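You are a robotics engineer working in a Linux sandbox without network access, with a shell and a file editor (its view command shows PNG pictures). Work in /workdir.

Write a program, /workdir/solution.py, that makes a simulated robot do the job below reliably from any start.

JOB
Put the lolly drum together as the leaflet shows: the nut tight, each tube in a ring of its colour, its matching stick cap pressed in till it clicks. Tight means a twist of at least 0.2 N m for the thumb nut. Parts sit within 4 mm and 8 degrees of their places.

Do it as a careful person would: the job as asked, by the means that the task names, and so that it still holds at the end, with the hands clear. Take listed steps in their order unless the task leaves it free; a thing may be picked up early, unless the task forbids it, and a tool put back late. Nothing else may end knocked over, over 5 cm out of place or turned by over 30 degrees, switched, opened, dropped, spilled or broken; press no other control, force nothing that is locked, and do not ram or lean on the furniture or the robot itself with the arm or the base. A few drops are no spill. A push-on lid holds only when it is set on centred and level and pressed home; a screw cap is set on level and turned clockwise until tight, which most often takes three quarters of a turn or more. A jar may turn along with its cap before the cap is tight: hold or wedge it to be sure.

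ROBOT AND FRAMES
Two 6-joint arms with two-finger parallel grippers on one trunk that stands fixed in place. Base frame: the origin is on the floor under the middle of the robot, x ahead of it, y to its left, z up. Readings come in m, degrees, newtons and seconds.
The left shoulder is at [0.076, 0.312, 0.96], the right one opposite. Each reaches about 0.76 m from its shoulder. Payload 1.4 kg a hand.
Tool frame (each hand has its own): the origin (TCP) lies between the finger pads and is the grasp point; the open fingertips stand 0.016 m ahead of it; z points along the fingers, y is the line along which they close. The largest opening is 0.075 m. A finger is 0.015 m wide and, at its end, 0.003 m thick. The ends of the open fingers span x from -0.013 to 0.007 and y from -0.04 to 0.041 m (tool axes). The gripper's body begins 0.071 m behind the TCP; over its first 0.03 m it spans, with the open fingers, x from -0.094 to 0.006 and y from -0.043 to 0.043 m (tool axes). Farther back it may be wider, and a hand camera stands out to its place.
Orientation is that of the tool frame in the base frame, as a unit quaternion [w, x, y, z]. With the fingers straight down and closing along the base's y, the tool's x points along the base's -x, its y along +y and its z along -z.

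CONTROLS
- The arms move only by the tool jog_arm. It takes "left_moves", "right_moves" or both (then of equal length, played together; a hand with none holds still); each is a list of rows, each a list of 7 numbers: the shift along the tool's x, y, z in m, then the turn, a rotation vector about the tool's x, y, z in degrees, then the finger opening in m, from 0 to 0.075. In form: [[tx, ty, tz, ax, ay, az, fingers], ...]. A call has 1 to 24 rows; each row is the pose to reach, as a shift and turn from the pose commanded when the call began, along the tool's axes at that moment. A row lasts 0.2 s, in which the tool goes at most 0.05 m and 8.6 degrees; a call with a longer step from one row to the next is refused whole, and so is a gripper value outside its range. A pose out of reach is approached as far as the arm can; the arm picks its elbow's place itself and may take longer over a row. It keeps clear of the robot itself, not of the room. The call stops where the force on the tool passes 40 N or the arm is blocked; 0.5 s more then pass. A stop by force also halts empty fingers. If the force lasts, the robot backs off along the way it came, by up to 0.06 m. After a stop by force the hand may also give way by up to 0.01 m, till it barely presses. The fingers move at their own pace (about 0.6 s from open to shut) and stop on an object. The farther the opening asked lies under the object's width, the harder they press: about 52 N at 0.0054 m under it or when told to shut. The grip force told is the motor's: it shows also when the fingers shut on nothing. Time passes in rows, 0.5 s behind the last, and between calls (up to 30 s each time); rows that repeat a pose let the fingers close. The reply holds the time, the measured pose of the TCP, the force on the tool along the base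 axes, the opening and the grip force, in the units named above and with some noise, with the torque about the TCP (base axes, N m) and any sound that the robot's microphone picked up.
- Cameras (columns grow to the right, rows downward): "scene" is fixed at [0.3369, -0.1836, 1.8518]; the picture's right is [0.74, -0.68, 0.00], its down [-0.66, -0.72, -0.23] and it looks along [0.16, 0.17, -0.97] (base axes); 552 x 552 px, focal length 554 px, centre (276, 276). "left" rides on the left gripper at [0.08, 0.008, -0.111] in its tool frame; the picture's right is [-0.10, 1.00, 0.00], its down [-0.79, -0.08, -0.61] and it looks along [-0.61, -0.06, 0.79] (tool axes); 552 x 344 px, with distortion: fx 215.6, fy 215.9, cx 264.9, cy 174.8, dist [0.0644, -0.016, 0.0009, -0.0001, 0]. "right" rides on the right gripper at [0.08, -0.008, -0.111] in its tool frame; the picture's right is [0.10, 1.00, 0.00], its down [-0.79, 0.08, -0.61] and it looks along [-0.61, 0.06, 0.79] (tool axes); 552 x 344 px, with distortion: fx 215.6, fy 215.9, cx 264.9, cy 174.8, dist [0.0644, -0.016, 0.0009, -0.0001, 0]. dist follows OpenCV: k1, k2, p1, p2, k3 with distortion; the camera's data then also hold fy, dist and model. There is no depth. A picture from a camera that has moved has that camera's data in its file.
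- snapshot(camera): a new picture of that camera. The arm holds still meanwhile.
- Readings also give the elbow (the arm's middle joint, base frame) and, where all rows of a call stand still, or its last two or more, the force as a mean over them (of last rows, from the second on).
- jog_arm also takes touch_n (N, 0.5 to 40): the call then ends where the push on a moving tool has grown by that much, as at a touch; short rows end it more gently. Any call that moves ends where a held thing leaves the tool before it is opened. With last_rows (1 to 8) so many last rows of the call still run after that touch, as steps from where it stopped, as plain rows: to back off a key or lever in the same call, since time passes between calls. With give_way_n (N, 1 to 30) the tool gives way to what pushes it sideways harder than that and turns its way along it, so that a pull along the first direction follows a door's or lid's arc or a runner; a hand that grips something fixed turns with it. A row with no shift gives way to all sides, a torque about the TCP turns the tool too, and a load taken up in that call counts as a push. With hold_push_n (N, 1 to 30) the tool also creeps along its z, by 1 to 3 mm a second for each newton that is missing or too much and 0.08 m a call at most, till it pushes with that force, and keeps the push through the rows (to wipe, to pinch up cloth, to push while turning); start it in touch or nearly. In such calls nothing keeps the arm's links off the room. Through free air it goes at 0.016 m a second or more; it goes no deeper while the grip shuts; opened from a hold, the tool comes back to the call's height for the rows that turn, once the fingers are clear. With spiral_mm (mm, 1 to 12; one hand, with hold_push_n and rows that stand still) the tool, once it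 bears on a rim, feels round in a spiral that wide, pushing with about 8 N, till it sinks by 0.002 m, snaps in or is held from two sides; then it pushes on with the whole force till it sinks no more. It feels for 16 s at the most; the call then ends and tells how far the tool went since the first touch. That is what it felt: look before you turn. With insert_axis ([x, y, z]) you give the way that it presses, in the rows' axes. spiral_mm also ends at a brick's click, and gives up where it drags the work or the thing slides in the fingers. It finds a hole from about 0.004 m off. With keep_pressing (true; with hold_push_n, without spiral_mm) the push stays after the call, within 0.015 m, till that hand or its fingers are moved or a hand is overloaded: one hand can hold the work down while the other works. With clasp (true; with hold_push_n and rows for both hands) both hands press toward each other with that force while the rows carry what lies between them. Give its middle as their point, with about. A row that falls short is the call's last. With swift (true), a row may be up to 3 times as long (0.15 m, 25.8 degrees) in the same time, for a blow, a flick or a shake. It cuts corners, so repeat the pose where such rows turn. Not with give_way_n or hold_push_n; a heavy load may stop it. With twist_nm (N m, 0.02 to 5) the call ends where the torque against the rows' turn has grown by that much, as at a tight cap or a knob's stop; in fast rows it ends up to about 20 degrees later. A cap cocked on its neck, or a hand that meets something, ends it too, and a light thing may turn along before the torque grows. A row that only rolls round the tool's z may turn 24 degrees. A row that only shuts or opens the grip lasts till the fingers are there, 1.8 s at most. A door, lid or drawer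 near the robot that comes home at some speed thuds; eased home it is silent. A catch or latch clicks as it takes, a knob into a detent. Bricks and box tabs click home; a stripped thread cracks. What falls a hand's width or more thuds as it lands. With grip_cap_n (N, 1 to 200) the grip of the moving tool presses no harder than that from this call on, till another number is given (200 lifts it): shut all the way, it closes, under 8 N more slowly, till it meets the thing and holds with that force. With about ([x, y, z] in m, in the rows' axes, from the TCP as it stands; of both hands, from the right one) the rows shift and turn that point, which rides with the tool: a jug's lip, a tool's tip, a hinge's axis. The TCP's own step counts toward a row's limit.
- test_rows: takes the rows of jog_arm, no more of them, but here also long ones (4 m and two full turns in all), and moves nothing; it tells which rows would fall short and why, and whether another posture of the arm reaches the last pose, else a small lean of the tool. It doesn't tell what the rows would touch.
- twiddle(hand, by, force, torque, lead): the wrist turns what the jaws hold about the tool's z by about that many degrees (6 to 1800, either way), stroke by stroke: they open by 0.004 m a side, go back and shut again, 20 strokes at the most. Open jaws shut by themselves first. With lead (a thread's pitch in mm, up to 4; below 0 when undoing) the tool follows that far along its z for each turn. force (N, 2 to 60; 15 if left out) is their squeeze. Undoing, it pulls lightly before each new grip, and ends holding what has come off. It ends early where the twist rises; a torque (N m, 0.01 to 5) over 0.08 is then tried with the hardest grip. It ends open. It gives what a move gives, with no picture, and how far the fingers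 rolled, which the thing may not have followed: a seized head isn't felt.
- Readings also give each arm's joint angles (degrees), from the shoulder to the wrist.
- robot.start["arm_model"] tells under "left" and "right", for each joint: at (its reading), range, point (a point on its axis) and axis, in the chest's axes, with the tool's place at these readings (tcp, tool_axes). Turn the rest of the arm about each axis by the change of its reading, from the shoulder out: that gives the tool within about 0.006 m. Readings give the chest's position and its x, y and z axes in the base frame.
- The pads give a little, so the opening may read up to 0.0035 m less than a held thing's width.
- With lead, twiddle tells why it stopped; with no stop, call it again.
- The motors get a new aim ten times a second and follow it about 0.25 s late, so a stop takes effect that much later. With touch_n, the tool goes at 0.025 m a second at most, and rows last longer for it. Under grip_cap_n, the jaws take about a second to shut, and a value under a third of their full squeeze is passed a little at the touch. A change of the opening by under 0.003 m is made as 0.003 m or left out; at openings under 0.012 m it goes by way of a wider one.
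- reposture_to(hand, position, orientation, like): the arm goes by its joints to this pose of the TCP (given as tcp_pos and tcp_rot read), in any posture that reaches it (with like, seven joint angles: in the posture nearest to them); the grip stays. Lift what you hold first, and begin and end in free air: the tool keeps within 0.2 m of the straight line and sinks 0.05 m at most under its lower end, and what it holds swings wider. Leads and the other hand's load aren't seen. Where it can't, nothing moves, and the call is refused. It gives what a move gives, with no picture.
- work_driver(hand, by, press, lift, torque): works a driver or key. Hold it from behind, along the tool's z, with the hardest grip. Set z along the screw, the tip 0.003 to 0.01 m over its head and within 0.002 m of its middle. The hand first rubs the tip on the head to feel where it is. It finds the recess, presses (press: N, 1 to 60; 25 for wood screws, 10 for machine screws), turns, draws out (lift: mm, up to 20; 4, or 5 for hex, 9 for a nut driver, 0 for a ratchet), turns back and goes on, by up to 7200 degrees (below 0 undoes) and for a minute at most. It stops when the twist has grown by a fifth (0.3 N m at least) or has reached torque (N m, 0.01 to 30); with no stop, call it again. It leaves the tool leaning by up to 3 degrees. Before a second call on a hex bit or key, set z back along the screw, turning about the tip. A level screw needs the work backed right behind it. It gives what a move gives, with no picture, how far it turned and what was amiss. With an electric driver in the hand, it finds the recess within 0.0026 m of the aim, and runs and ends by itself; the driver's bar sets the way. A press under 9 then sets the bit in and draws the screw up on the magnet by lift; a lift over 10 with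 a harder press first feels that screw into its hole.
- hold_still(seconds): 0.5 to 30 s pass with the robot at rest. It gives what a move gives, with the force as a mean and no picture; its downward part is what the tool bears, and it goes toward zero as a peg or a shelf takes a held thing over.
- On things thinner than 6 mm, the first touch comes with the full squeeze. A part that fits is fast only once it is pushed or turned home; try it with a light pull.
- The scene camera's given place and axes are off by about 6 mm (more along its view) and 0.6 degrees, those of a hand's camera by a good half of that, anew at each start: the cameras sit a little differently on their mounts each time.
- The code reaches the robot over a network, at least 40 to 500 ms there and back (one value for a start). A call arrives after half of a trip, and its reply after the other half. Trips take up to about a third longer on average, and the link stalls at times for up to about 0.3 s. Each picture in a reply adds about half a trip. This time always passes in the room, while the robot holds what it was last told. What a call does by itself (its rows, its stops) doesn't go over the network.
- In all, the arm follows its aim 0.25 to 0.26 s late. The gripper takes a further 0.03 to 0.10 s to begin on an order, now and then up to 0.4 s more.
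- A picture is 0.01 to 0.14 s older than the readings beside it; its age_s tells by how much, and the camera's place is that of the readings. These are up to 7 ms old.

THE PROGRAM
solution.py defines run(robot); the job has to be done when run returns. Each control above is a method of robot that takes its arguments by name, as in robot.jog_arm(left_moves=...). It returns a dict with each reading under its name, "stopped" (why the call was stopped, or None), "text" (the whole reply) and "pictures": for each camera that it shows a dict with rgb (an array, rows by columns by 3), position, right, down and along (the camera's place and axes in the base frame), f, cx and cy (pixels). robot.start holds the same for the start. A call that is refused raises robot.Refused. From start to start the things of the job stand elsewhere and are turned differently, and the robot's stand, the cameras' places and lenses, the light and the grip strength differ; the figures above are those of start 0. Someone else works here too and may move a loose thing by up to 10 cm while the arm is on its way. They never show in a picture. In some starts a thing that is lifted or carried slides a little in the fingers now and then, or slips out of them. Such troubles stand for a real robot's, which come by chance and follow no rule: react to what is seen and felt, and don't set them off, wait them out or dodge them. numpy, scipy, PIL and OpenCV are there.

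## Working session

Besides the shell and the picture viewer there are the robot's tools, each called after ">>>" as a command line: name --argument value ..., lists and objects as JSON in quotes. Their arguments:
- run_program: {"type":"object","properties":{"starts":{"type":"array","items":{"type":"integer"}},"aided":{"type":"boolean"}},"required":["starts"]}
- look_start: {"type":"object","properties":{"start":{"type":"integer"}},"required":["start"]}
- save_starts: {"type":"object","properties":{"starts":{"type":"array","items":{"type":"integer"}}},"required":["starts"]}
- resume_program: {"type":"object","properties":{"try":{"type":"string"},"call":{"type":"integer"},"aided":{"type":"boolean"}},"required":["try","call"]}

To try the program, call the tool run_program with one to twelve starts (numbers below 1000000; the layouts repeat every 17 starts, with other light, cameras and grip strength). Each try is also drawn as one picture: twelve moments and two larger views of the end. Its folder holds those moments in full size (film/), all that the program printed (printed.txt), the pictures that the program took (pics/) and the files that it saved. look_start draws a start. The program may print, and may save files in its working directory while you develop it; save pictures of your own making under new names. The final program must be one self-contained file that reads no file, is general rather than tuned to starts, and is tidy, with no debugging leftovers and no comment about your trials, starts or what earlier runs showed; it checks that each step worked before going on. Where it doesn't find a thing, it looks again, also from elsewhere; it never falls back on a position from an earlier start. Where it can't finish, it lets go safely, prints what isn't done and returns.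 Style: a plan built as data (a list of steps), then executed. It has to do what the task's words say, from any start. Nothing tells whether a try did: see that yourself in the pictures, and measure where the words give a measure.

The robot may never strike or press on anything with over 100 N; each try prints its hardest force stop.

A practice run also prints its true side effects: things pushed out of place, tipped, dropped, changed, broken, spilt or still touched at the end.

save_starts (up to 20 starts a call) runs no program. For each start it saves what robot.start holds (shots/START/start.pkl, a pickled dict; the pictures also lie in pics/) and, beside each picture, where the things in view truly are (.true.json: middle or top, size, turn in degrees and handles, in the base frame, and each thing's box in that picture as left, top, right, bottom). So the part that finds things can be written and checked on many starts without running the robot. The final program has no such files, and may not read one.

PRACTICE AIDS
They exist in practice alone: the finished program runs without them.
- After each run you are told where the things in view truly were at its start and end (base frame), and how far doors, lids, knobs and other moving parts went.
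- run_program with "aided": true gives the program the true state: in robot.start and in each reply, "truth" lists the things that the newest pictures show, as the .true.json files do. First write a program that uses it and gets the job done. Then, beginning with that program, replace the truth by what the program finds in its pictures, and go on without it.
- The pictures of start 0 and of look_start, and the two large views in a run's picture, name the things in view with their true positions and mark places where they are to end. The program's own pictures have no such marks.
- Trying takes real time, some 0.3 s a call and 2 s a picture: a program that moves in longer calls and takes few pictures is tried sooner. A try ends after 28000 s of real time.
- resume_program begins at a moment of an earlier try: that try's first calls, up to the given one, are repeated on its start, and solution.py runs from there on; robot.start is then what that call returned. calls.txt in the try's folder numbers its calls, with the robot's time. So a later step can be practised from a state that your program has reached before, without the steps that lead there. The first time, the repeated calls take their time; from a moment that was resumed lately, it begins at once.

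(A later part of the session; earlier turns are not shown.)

>>> run_program --starts '[1,4,8,9]' --aided true

```text
start 1: the program crashed; ended at 149 s after 104 calls; force stops 0; side effects: none; picture: runs/016_start1/film.png
truly, at the start (base frame, m): lolly drum middle [0.618, 0.05, 0.787], turned -102.0 degrees; drum plate middle [0.675, 0.307, 0.734], turned -85.0 degrees; red lolly tube middle [0.542, -0.152, 0.774], turned -110.0 degrees; green lolly tube middle [0.482, -0.13, 0.774], turned -110.0 degrees; orange lolly tube middle [0.52, -0.212, 0.774], turned -110.0 degrees; red lolly tube middle [0.438, -0.25, 0.774], turned -110.0 degrees; green lolly tube middle [0.498, -0.272, 0.774], turned -110.0 degrees; orange lolly tube middle [0.46, -0.19, 0.774], turned -110.0 degrees; thumb nut middle [0.465, -0.016, 0.728], turned -66.0 degrees; red stick cap middle [0.458, 0.214, 0.771], turned -76.0 degrees; green stick cap middle [0.513, 0.227, 0.771], turned -76.0 degrees; orange stick cap middle [0.432, 0.319, 0.771], turned -76.0 degrees; red stick cap middle [0.499, 0.28, 0.771], turned -76.0 degrees; green stick cap middle [0.445, 0.266, 0.771], turned -76.0 degrees; orange stick cap middle [0.486, 0.332, 0.771], turned -76.0 degrees; stick holder middle [0.472, 0.273, 0.747], turned -76.0 degrees
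truly, at the end (base frame, m): lolly drum middle [0.475, 0.035, 0.787], turned -99.0 degrees; drum plate middle [0.475, 0.035, 0.826], turned -99.0 degrees; red lolly tube middle [0.542, -0.152, 0.774], turned -110.0 degrees; green lolly tube middle [0.482, -0.13, 0.774], turned -110.0 degrees; orange lolly tube middle [0.52, -0.212, 0.774], turned -110.0 degrees; red lolly tube middle [0.438, -0.25, 0.774], turned -110.0 degrees; green lolly tube middle [0.498, -0.272, 0.774], turned -110.0 degrees; orange lolly tube middle [0.46, -0.19, 0.774], turned -110.0 degrees; thumb nut middle [0.545, 0.019, 0.824], turned -155.0 degrees; red stick cap middle [0.458, 0.214, 0.771], turned -76.0 degrees; green stick cap middle [0.513, 0.227, 0.771], turned -76.0 degrees; orange stick cap middle [0.432, 0.319, 0.771], turned -76.0 degrees; red stick cap middle [0.499, 0.28, 0.771], turned -76.0 degrees; green stick cap middle [0.445, 0.266, 0.771], turned -76.0 degrees; orange stick cap middle [0.486, 0.332, 0.771], turned -76.0 degrees; stick holder middle [0.472, 0.273, 0.747], turned -76.0 degrees
4 tighten_nut a thing is not where it was expected
4 tighten_nut a thing is not where it was expected
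4 tighten_nut the plate cannot be found
Traceback (most recent call last):
  File "solution.py", line 1255, in run
    job.park(job.left); job.park(job.right); robot.snapshot(camera='scene')
    ~~~~~~~~^^^^^^^^^^
  File "solution.py", line 792, in park
    arm.travel(spot, attitude(30 * arm.sign, 0), 0.99)
    ~~~~~~~~~~^^^^^^^^^^^^^^^^^^^^^^^^^^^^^^^^^^^^^^^^
  File "solution.py", line 650, in travel
    if not self.move(p, R, via=[(over[0], self.R), (over[1], R)]):
           ~~~~~~~~~^^^^^^^^^^^^^^^^^^^^^^^^^^^^^^^^^^^^^^^^^^^^^
  File "solution.py", line 645, in move
    return self.follow(self.line([*via, (p, self.R if R is None else R)], pace), **options)
           ~~~~~~~~~~~^^^^^^^^^^^^^^^^^^^^^^^^^^^^^^^^^^^^^^^^^^^^^^^^^^^^^^^^^^^^^^^^^^^^^
  File "solution.py", line 621, in follow
    done = self.send(aims + aims[-1:], **options)
  File "solution.py", line 605, in send
    self.read(self.robot.jog_arm(**{self.side + '_moves': moves}, **options))
              ~~~~~~~~~~~~~~~~~~^^^^^^^^^^^^^^^^^^^^^^^^^^^^^^^^^^^^^^^^^^^^
  File "solution.py", line 710, in call
    _N[0] += 1; r = getattr(s.r, name)(**kw)
                    ~~~~~~~~~~~~~~~~~~^^^^^^
Refused: row 6 steps farther than a row can; nothing moved

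start 4: the program ran to its end; ended at 272 s after 217 calls; force stops 0; side effects: none; picture: runs/016_start4/film.png
truly, at the start (base frame, m): lolly drum middle [0.596, 0.031, 0.787], turned -92.0 degrees; drum plate middle [0.666, 0.283, 0.734], turned -92.0 degrees; red lolly tube middle [0.522, -0.158, 0.774], turned -96.0 degrees; green lolly tube middle [0.458, -0.151, 0.774], turned -96.0 degrees; orange lolly tube middle [0.515, -0.221, 0.774], turned -96.0 degrees; red lolly tube middle [0.444, -0.278, 0.774], turned -96.0 degrees; green lolly tube middle [0.508, -0.285, 0.774], turned -96.0 degrees; orange lolly tube middle [0.451, -0.215, 0.774], turned -96.0 degrees; thumb nut middle [0.425, 0.033, 0.728], turned -69.0 degrees; red stick cap middle [0.451, 0.213, 0.771], turned -88.0 degrees; green stick cap middle [0.507, 0.215, 0.771], turned -88.0 degrees; orange stick cap middle [0.448, 0.321, 0.771], turned -88.0 degrees; red stick cap middle [0.506, 0.269, 0.771], turned -88.0 degrees; green stick cap middle [0.45, 0.267, 0.771], turned -88.0 degrees; orange stick cap middle [0.504, 0.323, 0.771], turned -88.0 degrees; tube holder middle [0.483, -0.218, 0.74], turned -96.0 degrees
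truly, at the end (base frame, m): lolly drum middle [0.483, 0.005, 0.787], turned -91.0 degrees; drum plate middle [0.482, 0.005, 0.826], turned -91.0 degrees; red lolly tube middle [0.522, -0.158, 0.774], turned -96.0 degrees; green lolly tube middle [0.458, -0.151, 0.774], turned -96.0 degrees; orange lolly tube middle [0.515, -0.221, 0.774], turned -96.0 degrees; red lolly tube middle [0.444, -0.278, 0.774], turned -96.0 degrees; green lolly tube middle [0.508, -0.285, 0.774], turned -96.0 degrees; orange lolly tube middle [0.451, -0.215, 0.774], turned -96.0 degrees; thumb nut middle [0.546, -0.02, 0.824], turned -156.0 degrees; red stick cap middle [0.451, 0.213, 0.771], turned -88.0 degrees; green stick cap middle [0.507, 0.215, 0.771], turned -88.0 degrees; orange stick cap middle [0.448, 0.321, 0.771], turned -88.0 degrees; red stick cap middle [0.506, 0.269, 0.771], turned -88.0 degrees; green stick cap middle [0.45, 0.267, 0.771], turned -88.0 degrees; orange stick cap middle [0.504, 0.323, 0.771], turned -88.0 degrees; stick holder middle [0.478, 0.268, 0.747], turned -88.0 degrees
1 fit_plate the plate does not go down over the post
4 tighten_nut a thing is not where it was expected
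4 tighten_nut a thing is not where it was expected
4 tighten_nut a thing is not where it was expected

start 8: the program ran to its end; ended at 179 s after 111 calls; force stops 0; side effects: none; picture: runs/016_start8/film.png
truly, at the start (base frame, m): lolly drum middle [0.593, 0.045, 0.787], turned -102.0 degrees; drum plate middle [0.661, 0.301, 0.734], turned -91.0 degrees; red lolly tube middle [0.504, -0.136, 0.774], turned -69.0 degrees; green lolly tube middle [0.444, -0.159, 0.774], turned -69.0 degrees; orange lolly tube middle [0.527, -0.196, 0.774], turned -69.0 degrees; red lolly tube middle [0.49, -0.279, 0.774], turned -69.0 degrees; green lolly tube middle [0.55, -0.255, 0.774], turned -69.0 degrees; orange lolly tube middle [0.467, -0.219, 0.774], turned -69.0 degrees; thumb nut middle [0.431, 0.063, 0.728], turned -74.0 degrees; red stick cap middle [0.443, 0.209, 0.771], turned -95.0 degrees; green stick cap middle [0.499, 0.205, 0.771], turned -95.0 degrees; orange stick cap middle [0.452, 0.317, 0.771], turned -95.0 degrees; red stick cap middle [0.503, 0.258, 0.771], turned -95.0 degrees; green stick cap middle [0.447, 0.263, 0.771], turned -95.0 degrees; orange stick cap middle [0.508, 0.312, 0.771], turned -95.0 degrees; stick holder middle [0.475, 0.261, 0.747], turned -95.0 degrees
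truly, at the end (base frame, m): lolly drum middle [0.486, 0.012, 0.787], turned -101.0 degrees; drum plate middle [0.485, 0.012, 0.826], turned -101.0 degrees; red lolly tube middle [0.504, -0.136, 0.774], turned -69.0 degrees; green lolly tube middle [0.444, -0.159, 0.774], turned -69.0 degrees; orange lolly tube middle [0.527, -0.196, 0.774], turned -69.0 degrees; red lolly tube middle [0.49, -0.279, 0.774], turned -69.0 degrees; green lolly tube middle [0.55, -0.255, 0.774], turned -69.0 degrees; orange lolly tube middle [0.467, -0.219, 0.774], turned -69.0 degrees; thumb nut middle [0.435, 0.058, 0.817], turned -169.0 degrees; red stick cap middle [0.443, 0.209, 0.771], turned -95.0 degrees; green stick cap middle [0.499, 0.205, 0.771], turned -95.0 degrees; orange stick cap middle [0.452, 0.317, 0.771], turned -95.0 degrees; red stick cap middle [0.503, 0.258, 0.771], turned -95.0 degrees; green stick cap middle [0.447, 0.263, 0.771], turned -95.0 degrees; orange stick cap middle [0.508, 0.312, 0.771], turned -95.0 degrees; stick holder middle [0.475, 0.261, 0.747], turned -95.0 degrees
2 start_nut a thing is not where it was expected
2 start_nut a thing is not where it was expected
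4 tighten_nut a thing is not where it was expected
4 tighten_nut a thing is not where it was expected
4 tighten_nut a thing is not where it was expected

start 9: the program ran to its end; ended at 811 s after 403 calls; force stops 0; side effects: lolly stick is still touched; picture: runs/016_start9/film.png
truly, at the start (base frame, m): lolly drum middle [0.592, 0.045, 0.787], turned -86.0 degrees; drum plate middle [0.653, 0.272, 0.734], turned -91.0 degrees; red lolly tube middle [0.58, -0.181, 0.774], turned -106.0 degrees; green lolly tube middle [0.519, -0.164, 0.774], turned -106.0 degrees; orange lolly tube middle [0.563, -0.243, 0.774], turned -106.0 degrees; red lolly tube middle [0.484, -0.287, 0.774], turned -106.0 degrees; green lolly tube middle [0.546, -0.304, 0.774], turned -106.0 degrees; orange lolly tube middle [0.501, -0.225, 0.774], turned -106.0 degrees; thumb nut middle [0.45, 0.122, 0.728], turned -110.0 degrees; red stick cap middle [0.432, 0.222, 0.771], turned -95.0 degrees; green stick cap middle [0.487, 0.218, 0.771], turned -95.0 degrees; orange stick cap middle [0.44, 0.33, 0.771], turned -95.0 degrees; red stick cap middle [0.492, 0.272, 0.771], turned -95.0 degrees; green stick cap middle [0.436, 0.276, 0.771], turned -95.0 degrees; orange stick cap middle [0.496, 0.326, 0.771], turned -95.0 degrees; stick holder middle [0.464, 0.274, 0.747], turned -95.0 degrees
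truly, at the end (base frame, m): lolly drum middle [0.496, 0.017, 0.787], turned -78.0 degrees; drum plate middle [0.495, 0.018, 0.826], turned -78.0 degrees; red lolly tube middle [0.508, -0.047, 0.792], turned -95.0 degrees; green lolly tube middle [0.559, -0.002, 0.792], turned -91.0 degrees; orange lolly tube middle [0.447, -0.027, 0.792], turned -75.0 degrees; red lolly tube middle [0.481, 0.081, 0.792], turned -58.0 degrees; green lolly tube middle [0.433, 0.038, 0.792], turned -77.0 degrees; orange lolly tube middle [0.544, 0.061, 0.792], turned -109.0 degrees; thumb nut middle [0.496, 0.017, 0.848], turned -158.0 degrees; red stick cap middle [0.432, 0.222, 0.771], turned -95.0 degrees; green stick cap middle [0.487, 0.218, 0.771], turned -95.0 degrees; orange stick cap middle [0.44, 0.33, 0.771], turned -95.0 degrees; red stick cap middle [0.492, 0.272, 0.771], turned -95.0 degrees; green stick cap middle [0.232, 0.495, 0.956], turned -63.0 degrees; orange stick cap middle [0.496, 0.326, 0.771], turned -95.0 degrees; stick holder middle [0.464, 0.274, 0.747], turned -95.0 degrees
11 press_cap a thing is not where it was expected
11 press_cap a thing is not where it was expected
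11 press_cap a thing is not where it was expected
12 press_cap a thing is not where it was expected
12 press_cap a thing is not where it was expected
12 press_cap a thing is not where it was expected
13 press_cap a thing is not where it was expected
13 press_cap a thing is not where it was expected
13 press_cap a thing is not where it was expected
14 press_cap a thing is not where it was expected
14 press_cap a thing is not where it was expected
14 press_cap a thing is not where it was expected
15 press_cap a thing is not where it was expected
15 press_cap a thing is not where it was expected
15 press_cap a thing is not where it was expected
16 press_cap a thing is not where it was expected
16 press_cap a thing is not where it was expected
16 press_cap a thing is not where it was expected
```

```bash
cd /workdir; cat > tmp/lg.sh <<'EOF'
#!/bin/bash
# tmp/lg.sh RUN from to [pattern to drop]
cut -c1-${W:-200} /workdir/runs/$1/log.txt | awk -F'[][ ]' -v a=$2 -v b=$3 '$2>=a && $2<=b' | grep -v "STATE\|EXTRA" | grep -v "${4:-zzzz}" | sed 's/  */ /g'
EOF
chmod +x tmp/lg.sh; tmp/lg.sh 016_start1 15 110 "survey" ; echo; tmp/lg.sh 016_start4 15 230 "survey\|fit [0-9]* steel" | cut -c1-150 | awk 'NR<14 || NR>52'
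```

```text
[16 30s] fit 5 steel 15 seen 343 sup 0.72 moved [-2.8 1.7 5.5] turn [-0.1 -1.4 2.9]
[16 30s] plate off [-7.4 2.8 75.5] [ 0. 0.7 -3. ] [([0.61, 0.051, 0.904], -98.0, 0)] [([0.618, 0.05, 0.787], -102.0, 0)]
[19 34s] fit 6 steel 15 seen 417 sup 0.79 moved [-0.7 -1.6 -0.1] turn [ 0.1 0.1 -0. ]
[19 34s] plate off [-0.3 -2.4 49.3] [-0.2 0.1 0.1] [([0.617, 0.046, 0.878], -101.0, 1)] [([0.618, 0.05, 0.787], -102.0, 0)]
[23 37s] fit 7 steel 15 seen 405 sup 0.77 moved [-0.1 0.6 -0.5] turn [-0. 0.2 -0. ]
[23 37s] plate off [-0.1 0.2 49.1] [-0.5 -0.1 -0.2] [([0.618, 0.049, 0.878], -100.0, 1)] [([0.618, 0.05, 0.787], -102.0, 0)]
[24 40s] lowered -2.3 [ 0.4 0.1 -1.2]
[25 40s] fit 8 steel 15 seen 443 sup 0.78 moved [1.3 0.9 0.8] turn [ 0.1 -0.1 0.1]
[25 40s] plate off [ 1.9 0.3 29.5] [-0.5 0. -0.2] [([0.619, 0.048, 0.858], -100.0, 1)] [([0.618, 0.05, 0.787], -102.0, 0)]
[30 44s] fit 9 steel 15 seen 442 sup 0.77 moved [-0.6 -0.4 -1. ] turn [ 0.1 0.1 -0.1]
[30 44s] plate off [-0.6 0. 29.3] [-0.4 -0.1 -0.1] [([0.617, 0.048, 0.858], -101.0, 1)] [([0.618, 0.05, 0.787], -102.0, 0)]
[31 46s] lowered 7.2 [-0.9 1.2 1.4]
[32 46s] fit 10 steel 15 seen 436 sup 0.76 moved [0.7 0.2 1.2] turn [-0. -0.2 -0. ]
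[32 46s] plate off [ 1.7 -0.1 23.4] [-0.2 0.7 -0.1] [([0.619, 0.048, 0.852], -101.0, 0)] [([0.618, 0.05, 0.787], -102.0, 0)]
[38 52s] fit 11 steel 15 seen 446 sup 0.77 moved [-0.5 -0.3 -1.3] turn [0. 0.1 0.1]
[38 52s] plate off [-0.3 0.1 28.1] [-0.4 -0.5 -0.2] [([0.617, 0.048, 0.857], -100.0, 1)] [([0.618, 0.05, 0.787], -102.0, 0)]
[39 55s] lowered 7.7 [4.6 0. 3.4]
[40 55s] fit 12 steel 15 seen 438 sup 0.76 moved [0.9 0.8 1.3] turn [-0.1 -0. 0. ]
[40 55s] plate off [ 2.7 -0.7 23.9] [-0.2 0.2 -0.3] [([0.62, 0.048, 0.853], -100.0, 1)] [([0.618, 0.05, 0.787], -102.0, 0)]
[47 62s] fit 13 steel 15 seen 442 sup 0.77 moved [-0.5 -0.2 -1. ] turn [0.1 0.1 0.1]
[47 62s] plate off [ 1. -0.7 29.4] [-0.3 0.1 0. ] [([0.618, 0.048, 0.858], -101.0, 1)] [([0.618, 0.05, 0.787], -102.0, 0)]
[48 64s] lowered 8.0 [ 4.5 -0.2 3.8]
[49 64s] fit 14 steel 15 seen 436 sup 0.76 moved [0.3 0.1 1.2] turn [-0. -0.1 -0.1]
[49 64s] plate off [ 2.9 -1.1 24.2] [-0.2 0.6 0.1] [([0.62, 0.047, 0.853], -101.0, 0)] [([0.618, 0.05, 0.787], -102.0, 0)]
[54 69s] fit 15 steel 15 seen 435 sup 0.76 moved [ 0.1 -0.3 -0.4] turn [-0. -0. -0.1]
[54 69s] plate off [-1. 0.3 30.3] [-0.3 0.1 -0. ] [([0.616, 0.049, 0.859], -101.0, 1)] [([0.618, 0.05, 0.787], -102.0, 0)]
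[55 71s] lowered -0.1 [ 1.3 -1.3 -1.3]
[56 71s] fit 16 steel 15 seen 425 sup 0.73 moved [0.2 0.2 0.5] turn [ 0.1 -0. 0.2]
[56 71s] plate off [ 1. 0.5 15.4] [-0.3 0.4 -0.2] [([0.618, 0.05, 0.844], -101.0, 0)] [([0.618, 0.05, 0.787], -102.0, 0)]
[57 73s] lowered 0.1 [-3.2 2.2 1.3]
[58 73s] fit 17 steel 15 seen 418 sup 0.72 moved [ 0.5 0.1 -0.1] turn [-0.2 -0.3 -0.1]
[58 73s] plate off [ 1.9 0.7 -1.9] [-0.3 0.6 -0.2] [([0.618, 0.05, 0.827], -101.0, 0)] [([0.618, 0.05, 0.787], -102.0, 0)]
[62 83s] ===== 2 start_nut 0
[62 83s] choose left [454. -10. 738.] [ 42. -38.2 42. 0. ] ahead -38
[64 88s] fit 18 dark 3 seen 53 sup 0.83 moved [13.7 -5.5 -7. ] turn [-0. -0. 0.]
[66 90s] fit 19 dark 3 seen 38 sup 0.46 moved [ 1.6 1.1 -1.6] turn [-0. -0. 0.]
[66 90s] fit 20 dark 3 seen 39 sup 0.47 moved [ 1.5 1.2 -1.6] turn [-0. -0. 0.]
[76 102s] shut [ 4.6 -3.3 2.3] 0.0275 [-2.4 2.5 5.4]
[79 107s] fit 21 dark 3 seen 19 sup 0.35 moved [ 0.6 -0.9 -0.3] turn [ 0.4 0.5 -0. ]
[79 107s] fit 22 dark 3 seen 26 sup 0.35 moved [-2. -5. -0.7] turn [0.2 0.2 0. ]
[79 107s] fit 23 dark 3 seen 19 sup 0.26 moved [ 0.5 -3.7 0.4] turn [0.3 0.6 0. ]
[79 107s] fit 24 dark 3 seen 18 sup 0.47 moved [-0.6 -2.4 1.5] turn [ 0.2 -0.1 -0. ]
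[79 107s] in hand [ 0.8 -2.4 -3.7] 11.0
[79 107s] fit 25 steel 15 seen 676 sup 0.93 moved [ 0.7 5. -1.1] turn [ 0.5 0.8 -2.6]
[79 107s] nut off [-4.2 -3.1 4.1] [([0.62, 0.047, 0.873], -46.0, 1)] [([0.618, 0.05, 0.826], -101.0, 0)]
[83 111s] fit 26 dark 3 seen 17 sup 0.50 moved [-0.7 -0.4 0.2] turn [ 0. -0.1 0. ]
[83 111s] in hand [ 0.2 -0.6 -0.5] 9.9
[83 111s] fit 27 steel 15 seen 720 sup 0.94 moved [-0.5 -0.6 0.9] turn [-0.1 -0.1 -0.2]
[83 111s] nut off [ 0.4 -0. -0.9] [([0.625, 0.05, 0.868], -46.0, 1)] [([0.618, 0.05, 0.826], -101.0, 0)]
[84 113s] lowered -1.0 [ 1.4 -0.1 3.2]
[87 117s] ===== 3 pull_drum 0
[87 117s] berth [470. 35. 809.2] 23.0
[87 117s] choose left [622. 53.5 839.2] [ 42. -23.7 42. 0. ] ahead -24
[90 121s] hub 0.0371
[91 125s] pulled [ 5.2 0.1 -1.4] [13.6 -1. -3.2] [-0.8 -1. 0.6]
[94 129s] ===== 4 tighten_nut 0
[94 129s] sweep [ 114. 24. 42. -108.]
[96 133s] fit 28 steel 15 seen 586 sup 0.93 moved [-2.4 6.5 2.1] turn [-0.4 2.1 1.7]
[96 133s] fit 29 dark 3 seen 5 sup 0.07 moved [-0.1 -0. -5.2] turn [ 0. -0. -0.]
[96 133s] fit 30 dark 3 seen 3 sup 0.04 moved [ 0. -0. 0.8] turn [ 0. 0. -0.]
[96 133s] TROUBLE a thing is not where it was expected
[96 133s] ===== 4 tighten_nut 1
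[99 140s] sweep [ 120. 20. 42. -108.]
[101 146s] fit 31 steel 15 seen 629 sup 0.94 moved [10. 0.7 -0.8] turn [-0.2 -0. -3.4]
[101 146s] fit 32 dark 3 seen 4 sup 0.05 moved [-0.1 -0. -4.4] turn [ 0. -0. 0.]
[101 146s] fit 33 dark 3 seen 3 sup 0.04 moved [0. 0.1 3.8] turn [-0. -0. 0.]
[101 146s] TROUBLE a thing is not where it was expected
[101 146s] ===== 4 tighten_nut 2
[103 148s] TROUBLE the plate cannot be found

[15 28s] plate off [-8.2 7.6 70. ] [-0.1 -0.3 -3.2] [([0.587, 0.037, 0.898], -88.0, 1)] [([0.596, 0.031, 0.787], -92.0, 0)]
[18 31s] plate off [-0.4 -2.6 49.1] [ 0.5 -0. -0.2] [([0.595, 0.028, 0.877], -91.0, 1)] [([0.596, 0.031, 0.787], -92.0, 0)]
[22 34s] plate off [-0.5 -1.5 49.3] [-0. 0. 0.] [([0.595, 0.029, 0.877], -91.0, 1)] [([0.596, 0.031, 0.787], -92.0, 0)]
[24 35s] plate off [-0. -1.6 48.3] [ 0.1 0.2 -0. ] [([0.596, 0.029, 0.876], -91.0, 0)] [([0.596, 0.031, 0.787], -92.0, 0)]
[25 37s] lowered 0.0 [ 0.7 -0.1 -1.9]
[26 37s] plate off [ 0.7 -1.4 31.1] [-0. 0.1 -0. ] [([0.596, 0.028, 0.859], -91.0, 1)] [([0.596, 0.031, 0.787], -92.0, 0)]
[32 43s] plate off [ 0. 0.8 28.3] [-0.5 -0.1 -0.3] [([0.595, 0.031, 0.856], -91.0, 0)] [([0.596, 0.031, 0.787], -92.0, 0)]
[37 47s] plate off [-0.7 -0.2 28.5] [-0.2 -0.1 0.1] [([0.595, 0.029, 0.856], -91.0, 1)] [([0.596, 0.031, 0.787], -92.0, 0)]
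[38 49s] lowered 7.6 [0.4 0.1 1.4]
[39 49s] plate off [ 0.9 -0.5 23.8] [-0.1 0.2 -0.1] [([0.596, 0.029, 0.852], -91.0, 0)] [([0.596, 0.031, 0.787], -92.0, 0)]
[47 57s] plate off [-1.5 -0.1 28.2] [-0.1 -0.1 0. ] [([0.594, 0.03, 0.856], -91.0, 1)] [([0.596, 0.031, 0.787], -92.0, 0)]
[52 61s] plate off [ 0.2 0.5 30. ] [-0.3 0.1 -0.3] [([0.596, 0.03, 0.858], -91.0, 0)] [([0.596, 0.031, 0.787], -92.0, 0)]
[53 63s] lowered 7.9 [ 2. -0.2 2.4]
[153 177s] choose left [420. 38. 738.] [ 38. -36. 38. 0.] ahead -36
[155 181s] fit 42 dark 3 seen 53 sup 0.83 moved [ 3.5 -6.6 -3.1] turn [ 0. -0. -0.]
[157 183s] fit 43 dark 3 seen 68 sup 0.83 moved [ 1. -0.1 1.6] turn [-0. -0. -0.]
[159 187s] shut [ 1.1 -1.2 -1. ] 0.0285 [-2.3 1.8 1.8]
[162 192s] fit 44 dark 3 seen 35 sup 0.74 moved [-0.9 -0.3 0.7] turn [-0.2 0.2 -0. ]
[162 192s] in hand [ 0.1 -0.7 -0.9] 0.6
[162 192s] nut off [-1.4 -2.5 14.8] [([0.595, 0.029, 0.882], -58.0, 1)] [([0.597, 0.031, 0.826], -91.0, 0)]
[165 195s] fit 46 dark 3 seen 36 sup 0.77 moved [-0.6 0.2 0.4] turn [-0.1 0.2 -0. ]
[165 195s] in hand [ 0.3 -0.1 -0.7] 0.2
[165 195s] nut off [-0.7 0.8 -0.6] [([0.596, 0.032, 0.867], -57.0, 1)] [([0.597, 0.031, 0.826], -91.0, 0)]
[174 203s] fit 48 dark 3 seen 38 sup 0.79 moved [-0.6 0.5 0.5] turn [-0. 0.3 -0. ]
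[174 203s] in hand [ 0.3 0.2 -0.8] 0.6
[174 203s] nut off [-0. 1. -1.5] [([0.597, 0.032, 0.865], -57.0, 1)] [([0.597, 0.031, 0.826], -91.0, 0)]
[175 206s] lowered 4.9 [ 3.7 -2.5 7.6]
[176 206s] fit 50 dark 3 seen 37 sup 0.77 moved [-0.8 0.5 -0.2] turn [0. 0.3 0. ]
[176 206s] in hand [ 0.8 0.1 -0.5] 0.5
[176 206s] nut off [ 0.1 0.5 -5.7] [([0.598, 0.031, 0.861], -57.0, 1)] [([0.597, 0.031, 0.826], -91.0, 0)]
[181 210s] fit 52 dark 3 seen 39 sup 0.80 moved [-0.6 0.2 0.3] turn [ 0.1 0.3 -0. ]
[181 210s] in hand [ 0.3 -0.1 -0.6] 1.2
[181 210s] nut off [-0.5 0.6 -1.9] [([0.598, 0.031, 0.865], -57.0, 1)] [([0.597, 0.031, 0.826], -91.0, 0)]
[182 212s] lowered 6.3 [ 4. -1.1 5. ]
[183 212s] fit 54 dark 3 seen 38 sup 0.79 moved [-0.4 0.5 0.2] turn [ 0.1 0.4 -0. ]
[183 212s] in hand [ 0.3 0.2 -0.5] 0.7
[183 212s] nut off [ 4.8 -2.9 -4.3] [([0.605, 0.027, 0.862], -57.0, 1)] [([0.597, 0.031, 0.826], -91.0, 0)]
[186 215s] fit 56 dark 3 seen 37 sup 0.79 moved [-0.6 0.4 0.2] turn [ 0.1 0.3 -0. ]
[186 215s] in hand [ 0.4 0.1 -0.6] 1.5
[186 215s] nut off [-0.8 1.3 0.3] [([0.6, 0.031, 0.866], -57.0, 1)] [([0.597, 0.031, 0.826], -91.0, 0)]
[191 219s] fit 58 dark 3 seen 37 sup 0.77 moved [-0.7 -0.1 0.2] turn [ 0. 0.3 -0. ]
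[191 219s] in hand [ 0.3 -0.4 -0.5] 2.1
[191 219s] nut off [-0.8 0.5 2.3] [([0.601, 0.03, 0.868], -57.0, 1)] [([0.597, 0.031, 0.826], -91.0, 0)]
[192 222s] lowered 2.0 [ 2.4 -1.7 3.7]
[195 225s] ===== 3 pull_drum 0
[195 225s] berth [470. 5. 813.9] 22.7
[195 225s] choose left [596.7 33.3 843.9] [ 38. -26.4 38. 0. ] ahead -26
[198 229s] hub 0.0372
[199 233s] pulled [ 8.2 -2.5 -0.5] [13.2 -0.6 -2.8] [-1.2 -1.3 0.5]
[202 236s] ===== 4 tighten_nut 0
[202 236s] sweep [ 89. 34. 35. -105.]
[204 240s] fit 61 dark 3 seen 13 sup 0.16 moved [-0. -0. -0.6] turn [-0. -0. -0.]
[204 240s] fit 62 dark 3 seen 13 sup 0.17 moved [-0.1 0. -5.9] turn [-0. -0. -0.]
[204 240s] TROUBLE a thing is not where it was expected
[204 240s] ===== 4 tighten_nut 1
[207 247s] sweep [ 86. 36. 35. -105.]
[209 252s] fit 64 dark 3 seen 10 sup 0.12 moved [-0. 0. -0.] turn [ 0. -0. -0.]
[209 252s] fit 65 dark 3 seen 13 sup 0.16 moved [-0.1 0. -5.7] turn [-0. 0. -0.]
[209 252s] TROUBLE a thing is not where it was expected
[209 252s] ===== 4 tighten_nut 2
[212 259s] sweep [ 86. 36. 35. -105.]
[214 265s] fit 67 dark 3 seen 12 sup 0.15 moved [-0. 0. -0.4] turn [ 0. -0. -0.]
[214 265s] fit 68 dark 3 seen 13 sup 0.16 moved [-0.1 -0. -6. ] turn [-0. 0. 0.]
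[214 265s] TROUBLE a thing is not where it was expected
```

```bash
cd /workdir && W=170 tmp/lg.sh 016_start8 14 112 "survey\|fit [0-9]* steel" | head -48; echo; W=190 tmp/lg.sh 016_start9 14 345 "survey\|fit [0-9]* \|stroke [0-9] \|nut gap\|choose"| cut -c1-150 | sed 's/\[(\[.*//' 
```

```text
[14 23s] fit 4 shiny 3 seen 186 sup 0.54 moved [-0.6 -0.1 0.6] turn [ 0.2 0.2 -0. ]
[16 27s] plate off [-7.4 1.2 70. ] [-0.3 -0.5 -1.8] [([0.585, 0.045, 0.898], -99.0, 1)] [([0.593, 0.045, 0.787], -102.0, 0)]
[18 29s] plate off [-2.5 -2.6 48.2] [-0.3 -0.4 -0.1] [([0.59, 0.042, 0.876], -101.0, 1)] [([0.593, 0.045, 0.787], -102.0, 0)]
[21 31s] plate off [-0.2 0.1 47.3] [-0.1 -0.1 -0.2] [([0.592, 0.045, 0.875], -100.0, 1)] [([0.593, 0.045, 0.787], -102.0, 0)]
[22 33s] lowered -1.6 [ 0.8 -0.3 -0.8]
[23 33s] plate off [-0.4 0.6 30.3] [-0.2 -0.4 -0.3] [([0.591, 0.045, 0.858], -100.0, 1)] [([0.593, 0.045, 0.787], -102.0, 0)]
[24 35s] lowered -1.1 [ 7.5 -2.6 -1.9]
[25 35s] plate off [ 0.4 1.5 13.2] [-0.4 -0.3 -0.3] [([0.592, 0.045, 0.84], -100.0, 1)] [([0.593, 0.045, 0.787], -102.0, 0)]
[26 37s] lowered 0.2 [ 0. -1. 0.6]
[27 37s] plate off [ 1.9 1.2 -1.3] [-0.2 0.2 -0.1] [([0.593, 0.045, 0.827], -101.0, 0)] [([0.593, 0.045, 0.787], -102.0, 0)]
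[31 46s] ===== 2 start_nut 0
[31 46s] choose left [430. 60. 738.] [ 38. -33. 38. 0.] ahead -33
[33 50s] fit 11 dark 3 seen 54 sup 0.82 moved [ 3.2 1. -4.7] turn [-0. -0. 0.]
[35 52s] fit 12 dark 3 seen 60 sup 0.70 moved [0.8 1.9 2. ] turn [-0. -0. -0.]
[38 56s] shut [-0.6 -0.6 0.6] 0.0287 [ 0.4 0.2 -0.3]
[41 61s] fit 13 dark 3 seen 22 sup 0.43 moved [-1. -0.2 0.6] turn [ 0. -0.3 0. ]
[41 61s] fit 14 dark 3 seen 23 sup 0.40 moved [-1.2 -1. 0.2] turn [-0.1 -0.3 0. ]
[41 61s] fit 15 dark 3 seen 25 sup 0.46 moved [ 0. -1.1 -2.4] turn [ 0.2 0.3 -0. ]
[41 61s] fit 16 dark 3 seen 22 sup 0.29 moved [ 1. 4.1 -3.1] turn [-0.1 -0.1 0. ]
[41 61s] in hand [-2. -1. 3.4] 9.5
[41 61s] nut off [ 1.6 -5.1 15.2] [([0.588, 0.043, 0.886], -67.0, 0)] [([0.593, 0.045, 0.826], -101.0, 0)]
[44 64s] fit 18 dark 3 seen 17 sup 0.34 moved [-0.8 0.8 3.3] turn [-0.2 -0.1 0. ]
[44 64s] fit 19 dark 3 seen 21 sup 0.34 moved [-0.1 -1.5 -0.4] turn [0.1 0.2 0. ]
[44 64s] fit 20 dark 3 seen 18 sup 0.35 moved [-1.1 1.1 2.8] turn [-0.1 -0.1 0. ]
[44 64s] fit 21 dark 3 seen 15 sup 0.22 moved [-0.5 -1.8 -0.9] turn [0.2 0.1 0. ]
[44 64s] TROUBLE a thing is not where it was expected
[44 64s] ===== 2 start_nut 1
[49 76s] fit 22 dark 3 seen 23 sup 0.33 moved [-2.2 -2.4 -0.1] turn [ 0. -0.2 0. ]
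[49 76s] fit 23 dark 3 seen 23 sup 0.33 moved [-2.3 -2.4 -0. ] turn [ 0. -0.2 0. ]
[49 76s] fit 24 dark 3 seen 18 sup 0.27 moved [-0.7 -3.7 -3.4] turn [ 0.4 0.4 -0. ]
[49 76s] fit 25 dark 3 seen 21 sup 0.29 moved [-2.8 -4.3 -1.3] turn [-0. 0.1 -0. ]
[49 76s] TROUBLE a thing is not where it was expected
[49 76s] ===== 2 start_nut 2
[54 88s] fit 26 dark 3 seen 25 sup 0.38 moved [-1.1 -1.4 -0. ] turn [ 0.1 -0.1 0. ]
[54 88s] fit 27 dark 3 seen 24 sup 0.35 moved [-1.7 -2. -0.1] turn [ 0. -0.1 0. ]
[54 88s] fit 28 dark 3 seen 14 sup 0.21 moved [-0.2 -3.5 -3.2] turn [ 0.3 0.5 -0. ]
[54 88s] fit 29 dark 3 seen 22 sup 0.30 moved [-2.7 -4.2 -1.3] turn [0. 0.1 0. ]
[54 88s] in hand [ 0.4 -1.7 -0.2] 0.5
[54 88s] nut off [-20.8 6.2 8.1] [([0.569, 0.056, 0.88], -67.0, 9)] [([0.593, 0.045, 0.826], -101.0, 0)]
[64 101s] fit 31 dark 3 seen 27 sup 0.53 moved [1.6 1.9 0.3] turn [-0. 0.2 0. ]
[64 101s] in hand [-0.6 2.4 0. ] 0.7
[64 101s] nut off [-12.3 4.9 -5.4] [([0.576, 0.052, 0.866], -68.0, 9)] [([0.593, 0.045, 0.826], -101.0, 0)]
[74 113s] fit 33 dark 3 seen 29 sup 0.57 moved [-0.3 0.4 0.1] turn [ 0. -0. 0.]
[74 113s] in hand [ 0.3 0.2 -0.3] 0.6
[74 113s] nut off [-12.4 7.5 -4.8] [([0.576, 0.054, 0.867], -67.0, 9)] [([0.593, 0.045, 0.826], -101.0, 0)]
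[84 125s] fit 35 dark 3 seen 23 sup 0.43 moved [-0.1 -0.8 -0.2] turn [-0. 0.2 -0. ]
[84 125s] fit 36 dark 3 seen 22 sup 0.38 moved [-0.6 -2.1 -0.5] turn [0.1 0.2 0. ]
[84 125s] fit 37 dark 3 seen 12 sup 0.24 moved [-0.1 0.1 0.1] turn [-0. -0.1 -0. ]

[16 32s] plate off [-3.7 9.4 49.7] [ 0. -0.3 -0.5] 
[20 36s] plate off [-0.6 -0.3 50.2] [-0.1 0.2 -0. ] 
[21 39s] lowered 1.3 [-0.3 0.1 -1.9]
[22 39s] plate off [ 0.2 -0.6 32.4] [ 0.1 0.4 -0. ] 
[23 42s] lowered 2.4 [ 0. 0.2 -1.5]
[24 42s] plate off [ 1.1 0.1 17.2] [0. 0.5 0. ] 
[25 45s] lowered 10.5 [ 2. -0.2 6.8]
[26 45s] plate off [ 1.7 -0. 9.9] [0.2 0.7 0.1] 
[28 47s] plate off [-0.4 0.7 11.3] [ 0.1 -0. -0.2] 
[30 49s] plate off [-0.4 0.6 15.2] [ 0.1 -0.2 -0.1] 
[31 52s] lowered 9.1 [1. 0.1 3.7]
[32 52s] plate off [ 1.5 -0.4 10.2] [0.2 0.5 0. ] 
[34 54s] plate off [-0.4 0.4 12.9] [ 0.1 -0.2 -3.1] 
[35 57s] lowered 5.7 [-0.9 0.7 3.2]
[36 57s] plate off [ 1.3 -0.1 6.2] [ 0.4 0.3 -3. ] 
[39 60s] plate off [ 0. -0.3 17.2] [-0.2 0. 2.2] 
[40 63s] lowered -0.2 [-1.5 0.3 0.7]
[41 63s] plate off [ 1.6 -0. -1.6] [-0.4 0.3 2.1] 
[45 74s] ===== 2 start_nut 0
[52 86s] shut [-1. 0. -0.7] 0.0269 [ 1.3 -1.4 -0.4]
[55 91s] in hand [-1. 1.5 0.9] 0.9
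[55 91s] nut off [ 0.5 -2.1 17.1] 
[59 96s] in hand [-0.5 -0.4 0.6] 0.8
[59 96s] nut off [-0.1 -0.3 1.3] 
[60 99s] lowered -0.7 [ 3.7 -1.9 6.4]
[63 102s] ===== 3 pull_drum 0
[63 102s] berth [470. -0. 826.1] 34.7
[65 106s] hub 0.0374
[66 110s] pulled [14.4 0.6 2.2] [12.5 0.9 -3.2] [-0.8 -2.7 1.9]
[67 111s] pulled [ 8.4 -0.7 -0. ] [10.3 2.5 -1.5] [-0.8 -1.8 1.1]
[70 116s] ===== 4 tighten_nut 0
[70 116s] sweep [ 114. 24. 39. -111.]
[162 314s] stroke 10 0.0283 [ 8.4 -0.1 1.4] [ 0.1 -2.1 0. ] [-9.8 3.3 0. ] [ -2. -36. 4.]
[169 327s] stroke 11 0.0273 [ 1.8 -0.1 1.4] [-0. -0.5 1. ] [ 6.2 -4.1 0.5] [-22. -23. 8.]
[170 330s] stroke 11 0.0273 [3.3 1.1 2.3] [ 0.2 -0.7 1.1] [ 3.9 -3. 0.8] [-21. -23. 7.]
[171 332s] stroke 11 0.0273 [5.1 2.2 1. ] [ 0.6 -1. 0.9] [-6.1 2.5 -0.4] [ 35. -18. 14.]
[172 335s] stroke 11 0.0273 [6.4 1.5 0.1] [ 1.1 -1.7 0.5] [-7.2 3.3 -0.9] [ 21. -44. 8.]
[173 337s] stroke 11 0.0273 [ 8. 0. -1.6] [ 1. -2.6 -0.1] [-8.6 4.4 -2.2] [ 9. -50. 4.]
[180 350s] stroke 12 0.0287 [2.6 0.3 1. ] [-0. -0.5 0.7] [10. -7.6 0.1] [ 2. 14. 5.]
[181 353s] stroke 12 0.0287 [4.2 1.2 2.3] [ 0.2 -0.9 0.6] [ 2.8 -2.4 -2.5] [-11. -18. 11.]
[182 355s] stroke 12 0.0287 [5.3 1. 0.8] [ 0.5 -1.3 0.7] [-6.1 4.2 -1.9] [ 1. -12. 7.]
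[183 358s] stroke 12 0.0287 [ 6.9 0.9 -0.4] [ 0.9 -1.6 0.2] [-7.3 4.6 -1.9] [ 9. -33. 2.]
[184 360s] stroke 12 0.0287 [ 7.5 -0.3 -2. ] [ 0.8 -2.2 -0.3] [-10. 4.8 -2.9] [ -5. -52. 1.]
[192 375s] stroke 13 0.0283 [ 1.4 -0.5 2.4] [-0.1 -0.1 0.8] [ 5.3 -3.9 1.2] [-23. 2. 6.]
[193 377s] stroke 13 0.0283 [3.2 1.2 3.9] [ 0.3 -0.6 0.6] [ 5.7 -3.7 0.1] [4. 8. 9.]
[194 379s] stroke 13 0.0283 [4.5 2.1 2.4] [ 0.7 -1.2 0.7] [-6. 3.5 0.7] [ 1. -30. 12.]
[195 382s] stroke 13 0.0283 [7.1 2.2 1.6] [ 1. -1.8 0.4] [-6.7 2.5 0.8] [ 12. -31. 10.]
[196 384s] stroke 13 0.0283 [ 8.5 -0.2 0. ] [ 0.4 -2.1 -0.2] [-6.9 3.4 -0.5] [20. 5. 6.]
[203 397s] stroke 14 0.0273 [1.6 1. 3.7] [ 0. -0.5 0.9] [10.5 -9.2 0.8] [17. 30. 6.]
[204 400s] stroke 14 0.0273 [2.2 1.8 4.6] [ 0.3 -0.3 0.6] [ 4.9 -2.6 0.3] [-4. 1. 6.]
[205 402s] stroke 14 0.0273 [4.3 3.5 3.6] [ 0.6 -0.7 2.9] [-5.5 2.9 1.1] [21. -5. 51.]
[210 411s] ===== 5 set_tube 0
[218 429s] shut [-0.2 -0.5 -0.1] 0.0318 [0.3 0. 0.8]
[221 435s] in hand [-0.1 0.4 -0.1] 0.2
[221 435s] foot off [-30.9 -40.6 47.3] 
[223 438s] in hand [-0.4 -0.6 0.3] 0.2
[223 438s] foot off [-0.2 -1.7 -2.8] 
[225 442s] lowered -7.2 [1.3 0.4 1.6]
[226 444s] down [ -1.7 -0.2 -70.9] [1.8 0.4 1.6]
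[230 448s] tube sits [-0.1 -0.4 -0.2]
[230 448s] ===== 6 set_tube 0
[236 459s] shut [0.6 1. 0.4] 0.0329 [ 2.6 -0.1 2.6]
[239 465s] in hand [-1. -0.2 0. ] 0.7
[239 465s] foot off [-34.2 -17. 51.6] 
[245 472s] in hand [-0.2 0.4 0.1] 0.3
[245 472s] foot off [-1.1 1. -2.6] 
[246 475s] lowered -2.6 [1.2 1.9 1.4]
[247 477s] down [ 1.1 1. -68.4] [0.2 0.6 0.6]
[251 481s] tube sits [-0.3 0.2 0.5]
[251 481s] ===== 7 set_tube 0
[257 493s] shut [ 0.1 0.4 -0.9] 0.0318 [-1.1 0.3 2. ]
[260 500s] in hand [-0.1 0.5 0.3] 0.3
[260 500s] foot off [-18.2 -26.7 49.1] 
[263 504s] in hand [ 0. -0.3 -0.3] 0.6
[263 504s] foot off [-0.5 -1.9 -2.8] 
[265 508s] lowered -4.6 [1.3 0.5 0.5]
[266 510s] down [ -0.1 0.6 -69.1] [1.2 1.3 1.7]
[270 515s] tube sits [-0.1 -0.7 -0.2]
[270 515s] ===== 8 set_tube 0
[278 529s] shut [ 0.5 -0.8 1.1] 0.0329 [-3.2 -1.2 0.4]
[281 534s] in hand [-0.6 0.1 0.8] 0.3
[281 534s] foot off [-36.2 -15.5 51.6] 
[283 537s] in hand [ 0. -0.1 -0.2] 0.1
[283 537s] foot off [-1.5 -0.4 -0.8] 
[285 541s] lowered -4.4 [0.6 0.5 1.3]
[286 544s] down [ -1.1 0.1 -68.6] [0.3 0.4 1.2]
[290 548s] tube sits [-1.1 -0.9 0.2]
[290 548s] ===== 9 set_tube 0
[297 560s] shut [-0.9 -0.1 1.1] 0.0329 [ 1.5 0.2 -1.1]
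[300 567s] in hand [-1.2 1.1 -1.2] 0.9
[300 567s] foot off [-21.1 -18.2 51.8] 
[302 570s] in hand [-0.2 -0.5 0.1] 0.2
[302 570s] foot off [-0.3 -2.7 -2.2] 
[304 574s] lowered -8.3 [0.9 2.4 2. ]
[305 576s] down [ -0.5 0.4 -68.8] [0. 0. 0.9]
[309 581s] tube sits [-0.3 -0.8 1. ]
[309 581s] ===== 10 set_tube 0
[315 592s] shut [-0.1 -0.2 0.4] 0.0322 [ 0.1 -0.3 2.7]
[318 598s] in hand [-1.8 0.3 -0. ] 0.9
[318 598s] foot off [-31.2 -19.4 51.6] 
[324 606s] in hand [-0.4 -0.2 0.9] 0.6
[324 606s] foot off [ 1.1 -0.1 0.3] 
[325 609s] lowered -4.9 [-2.9 -1.5 1. ]
[326 611s] down [ 0.2 -0.2 -70. ] [1.6 1.1 1.4]
[330 616s] tube sits [-0.2 -1.3 1.3]
[330 616s] ===== 11 press_cap 0
[339 634s] shut [-0. -0. 0.3] 0.0112 [-3.1 1.2 0.8]
[342 641s] in hand [-0.9 0.9 2.1] 0.9
[342 641s] TROUBLE a thing is not where it was expected
[342 641s] ===== 11 press_cap 1
```

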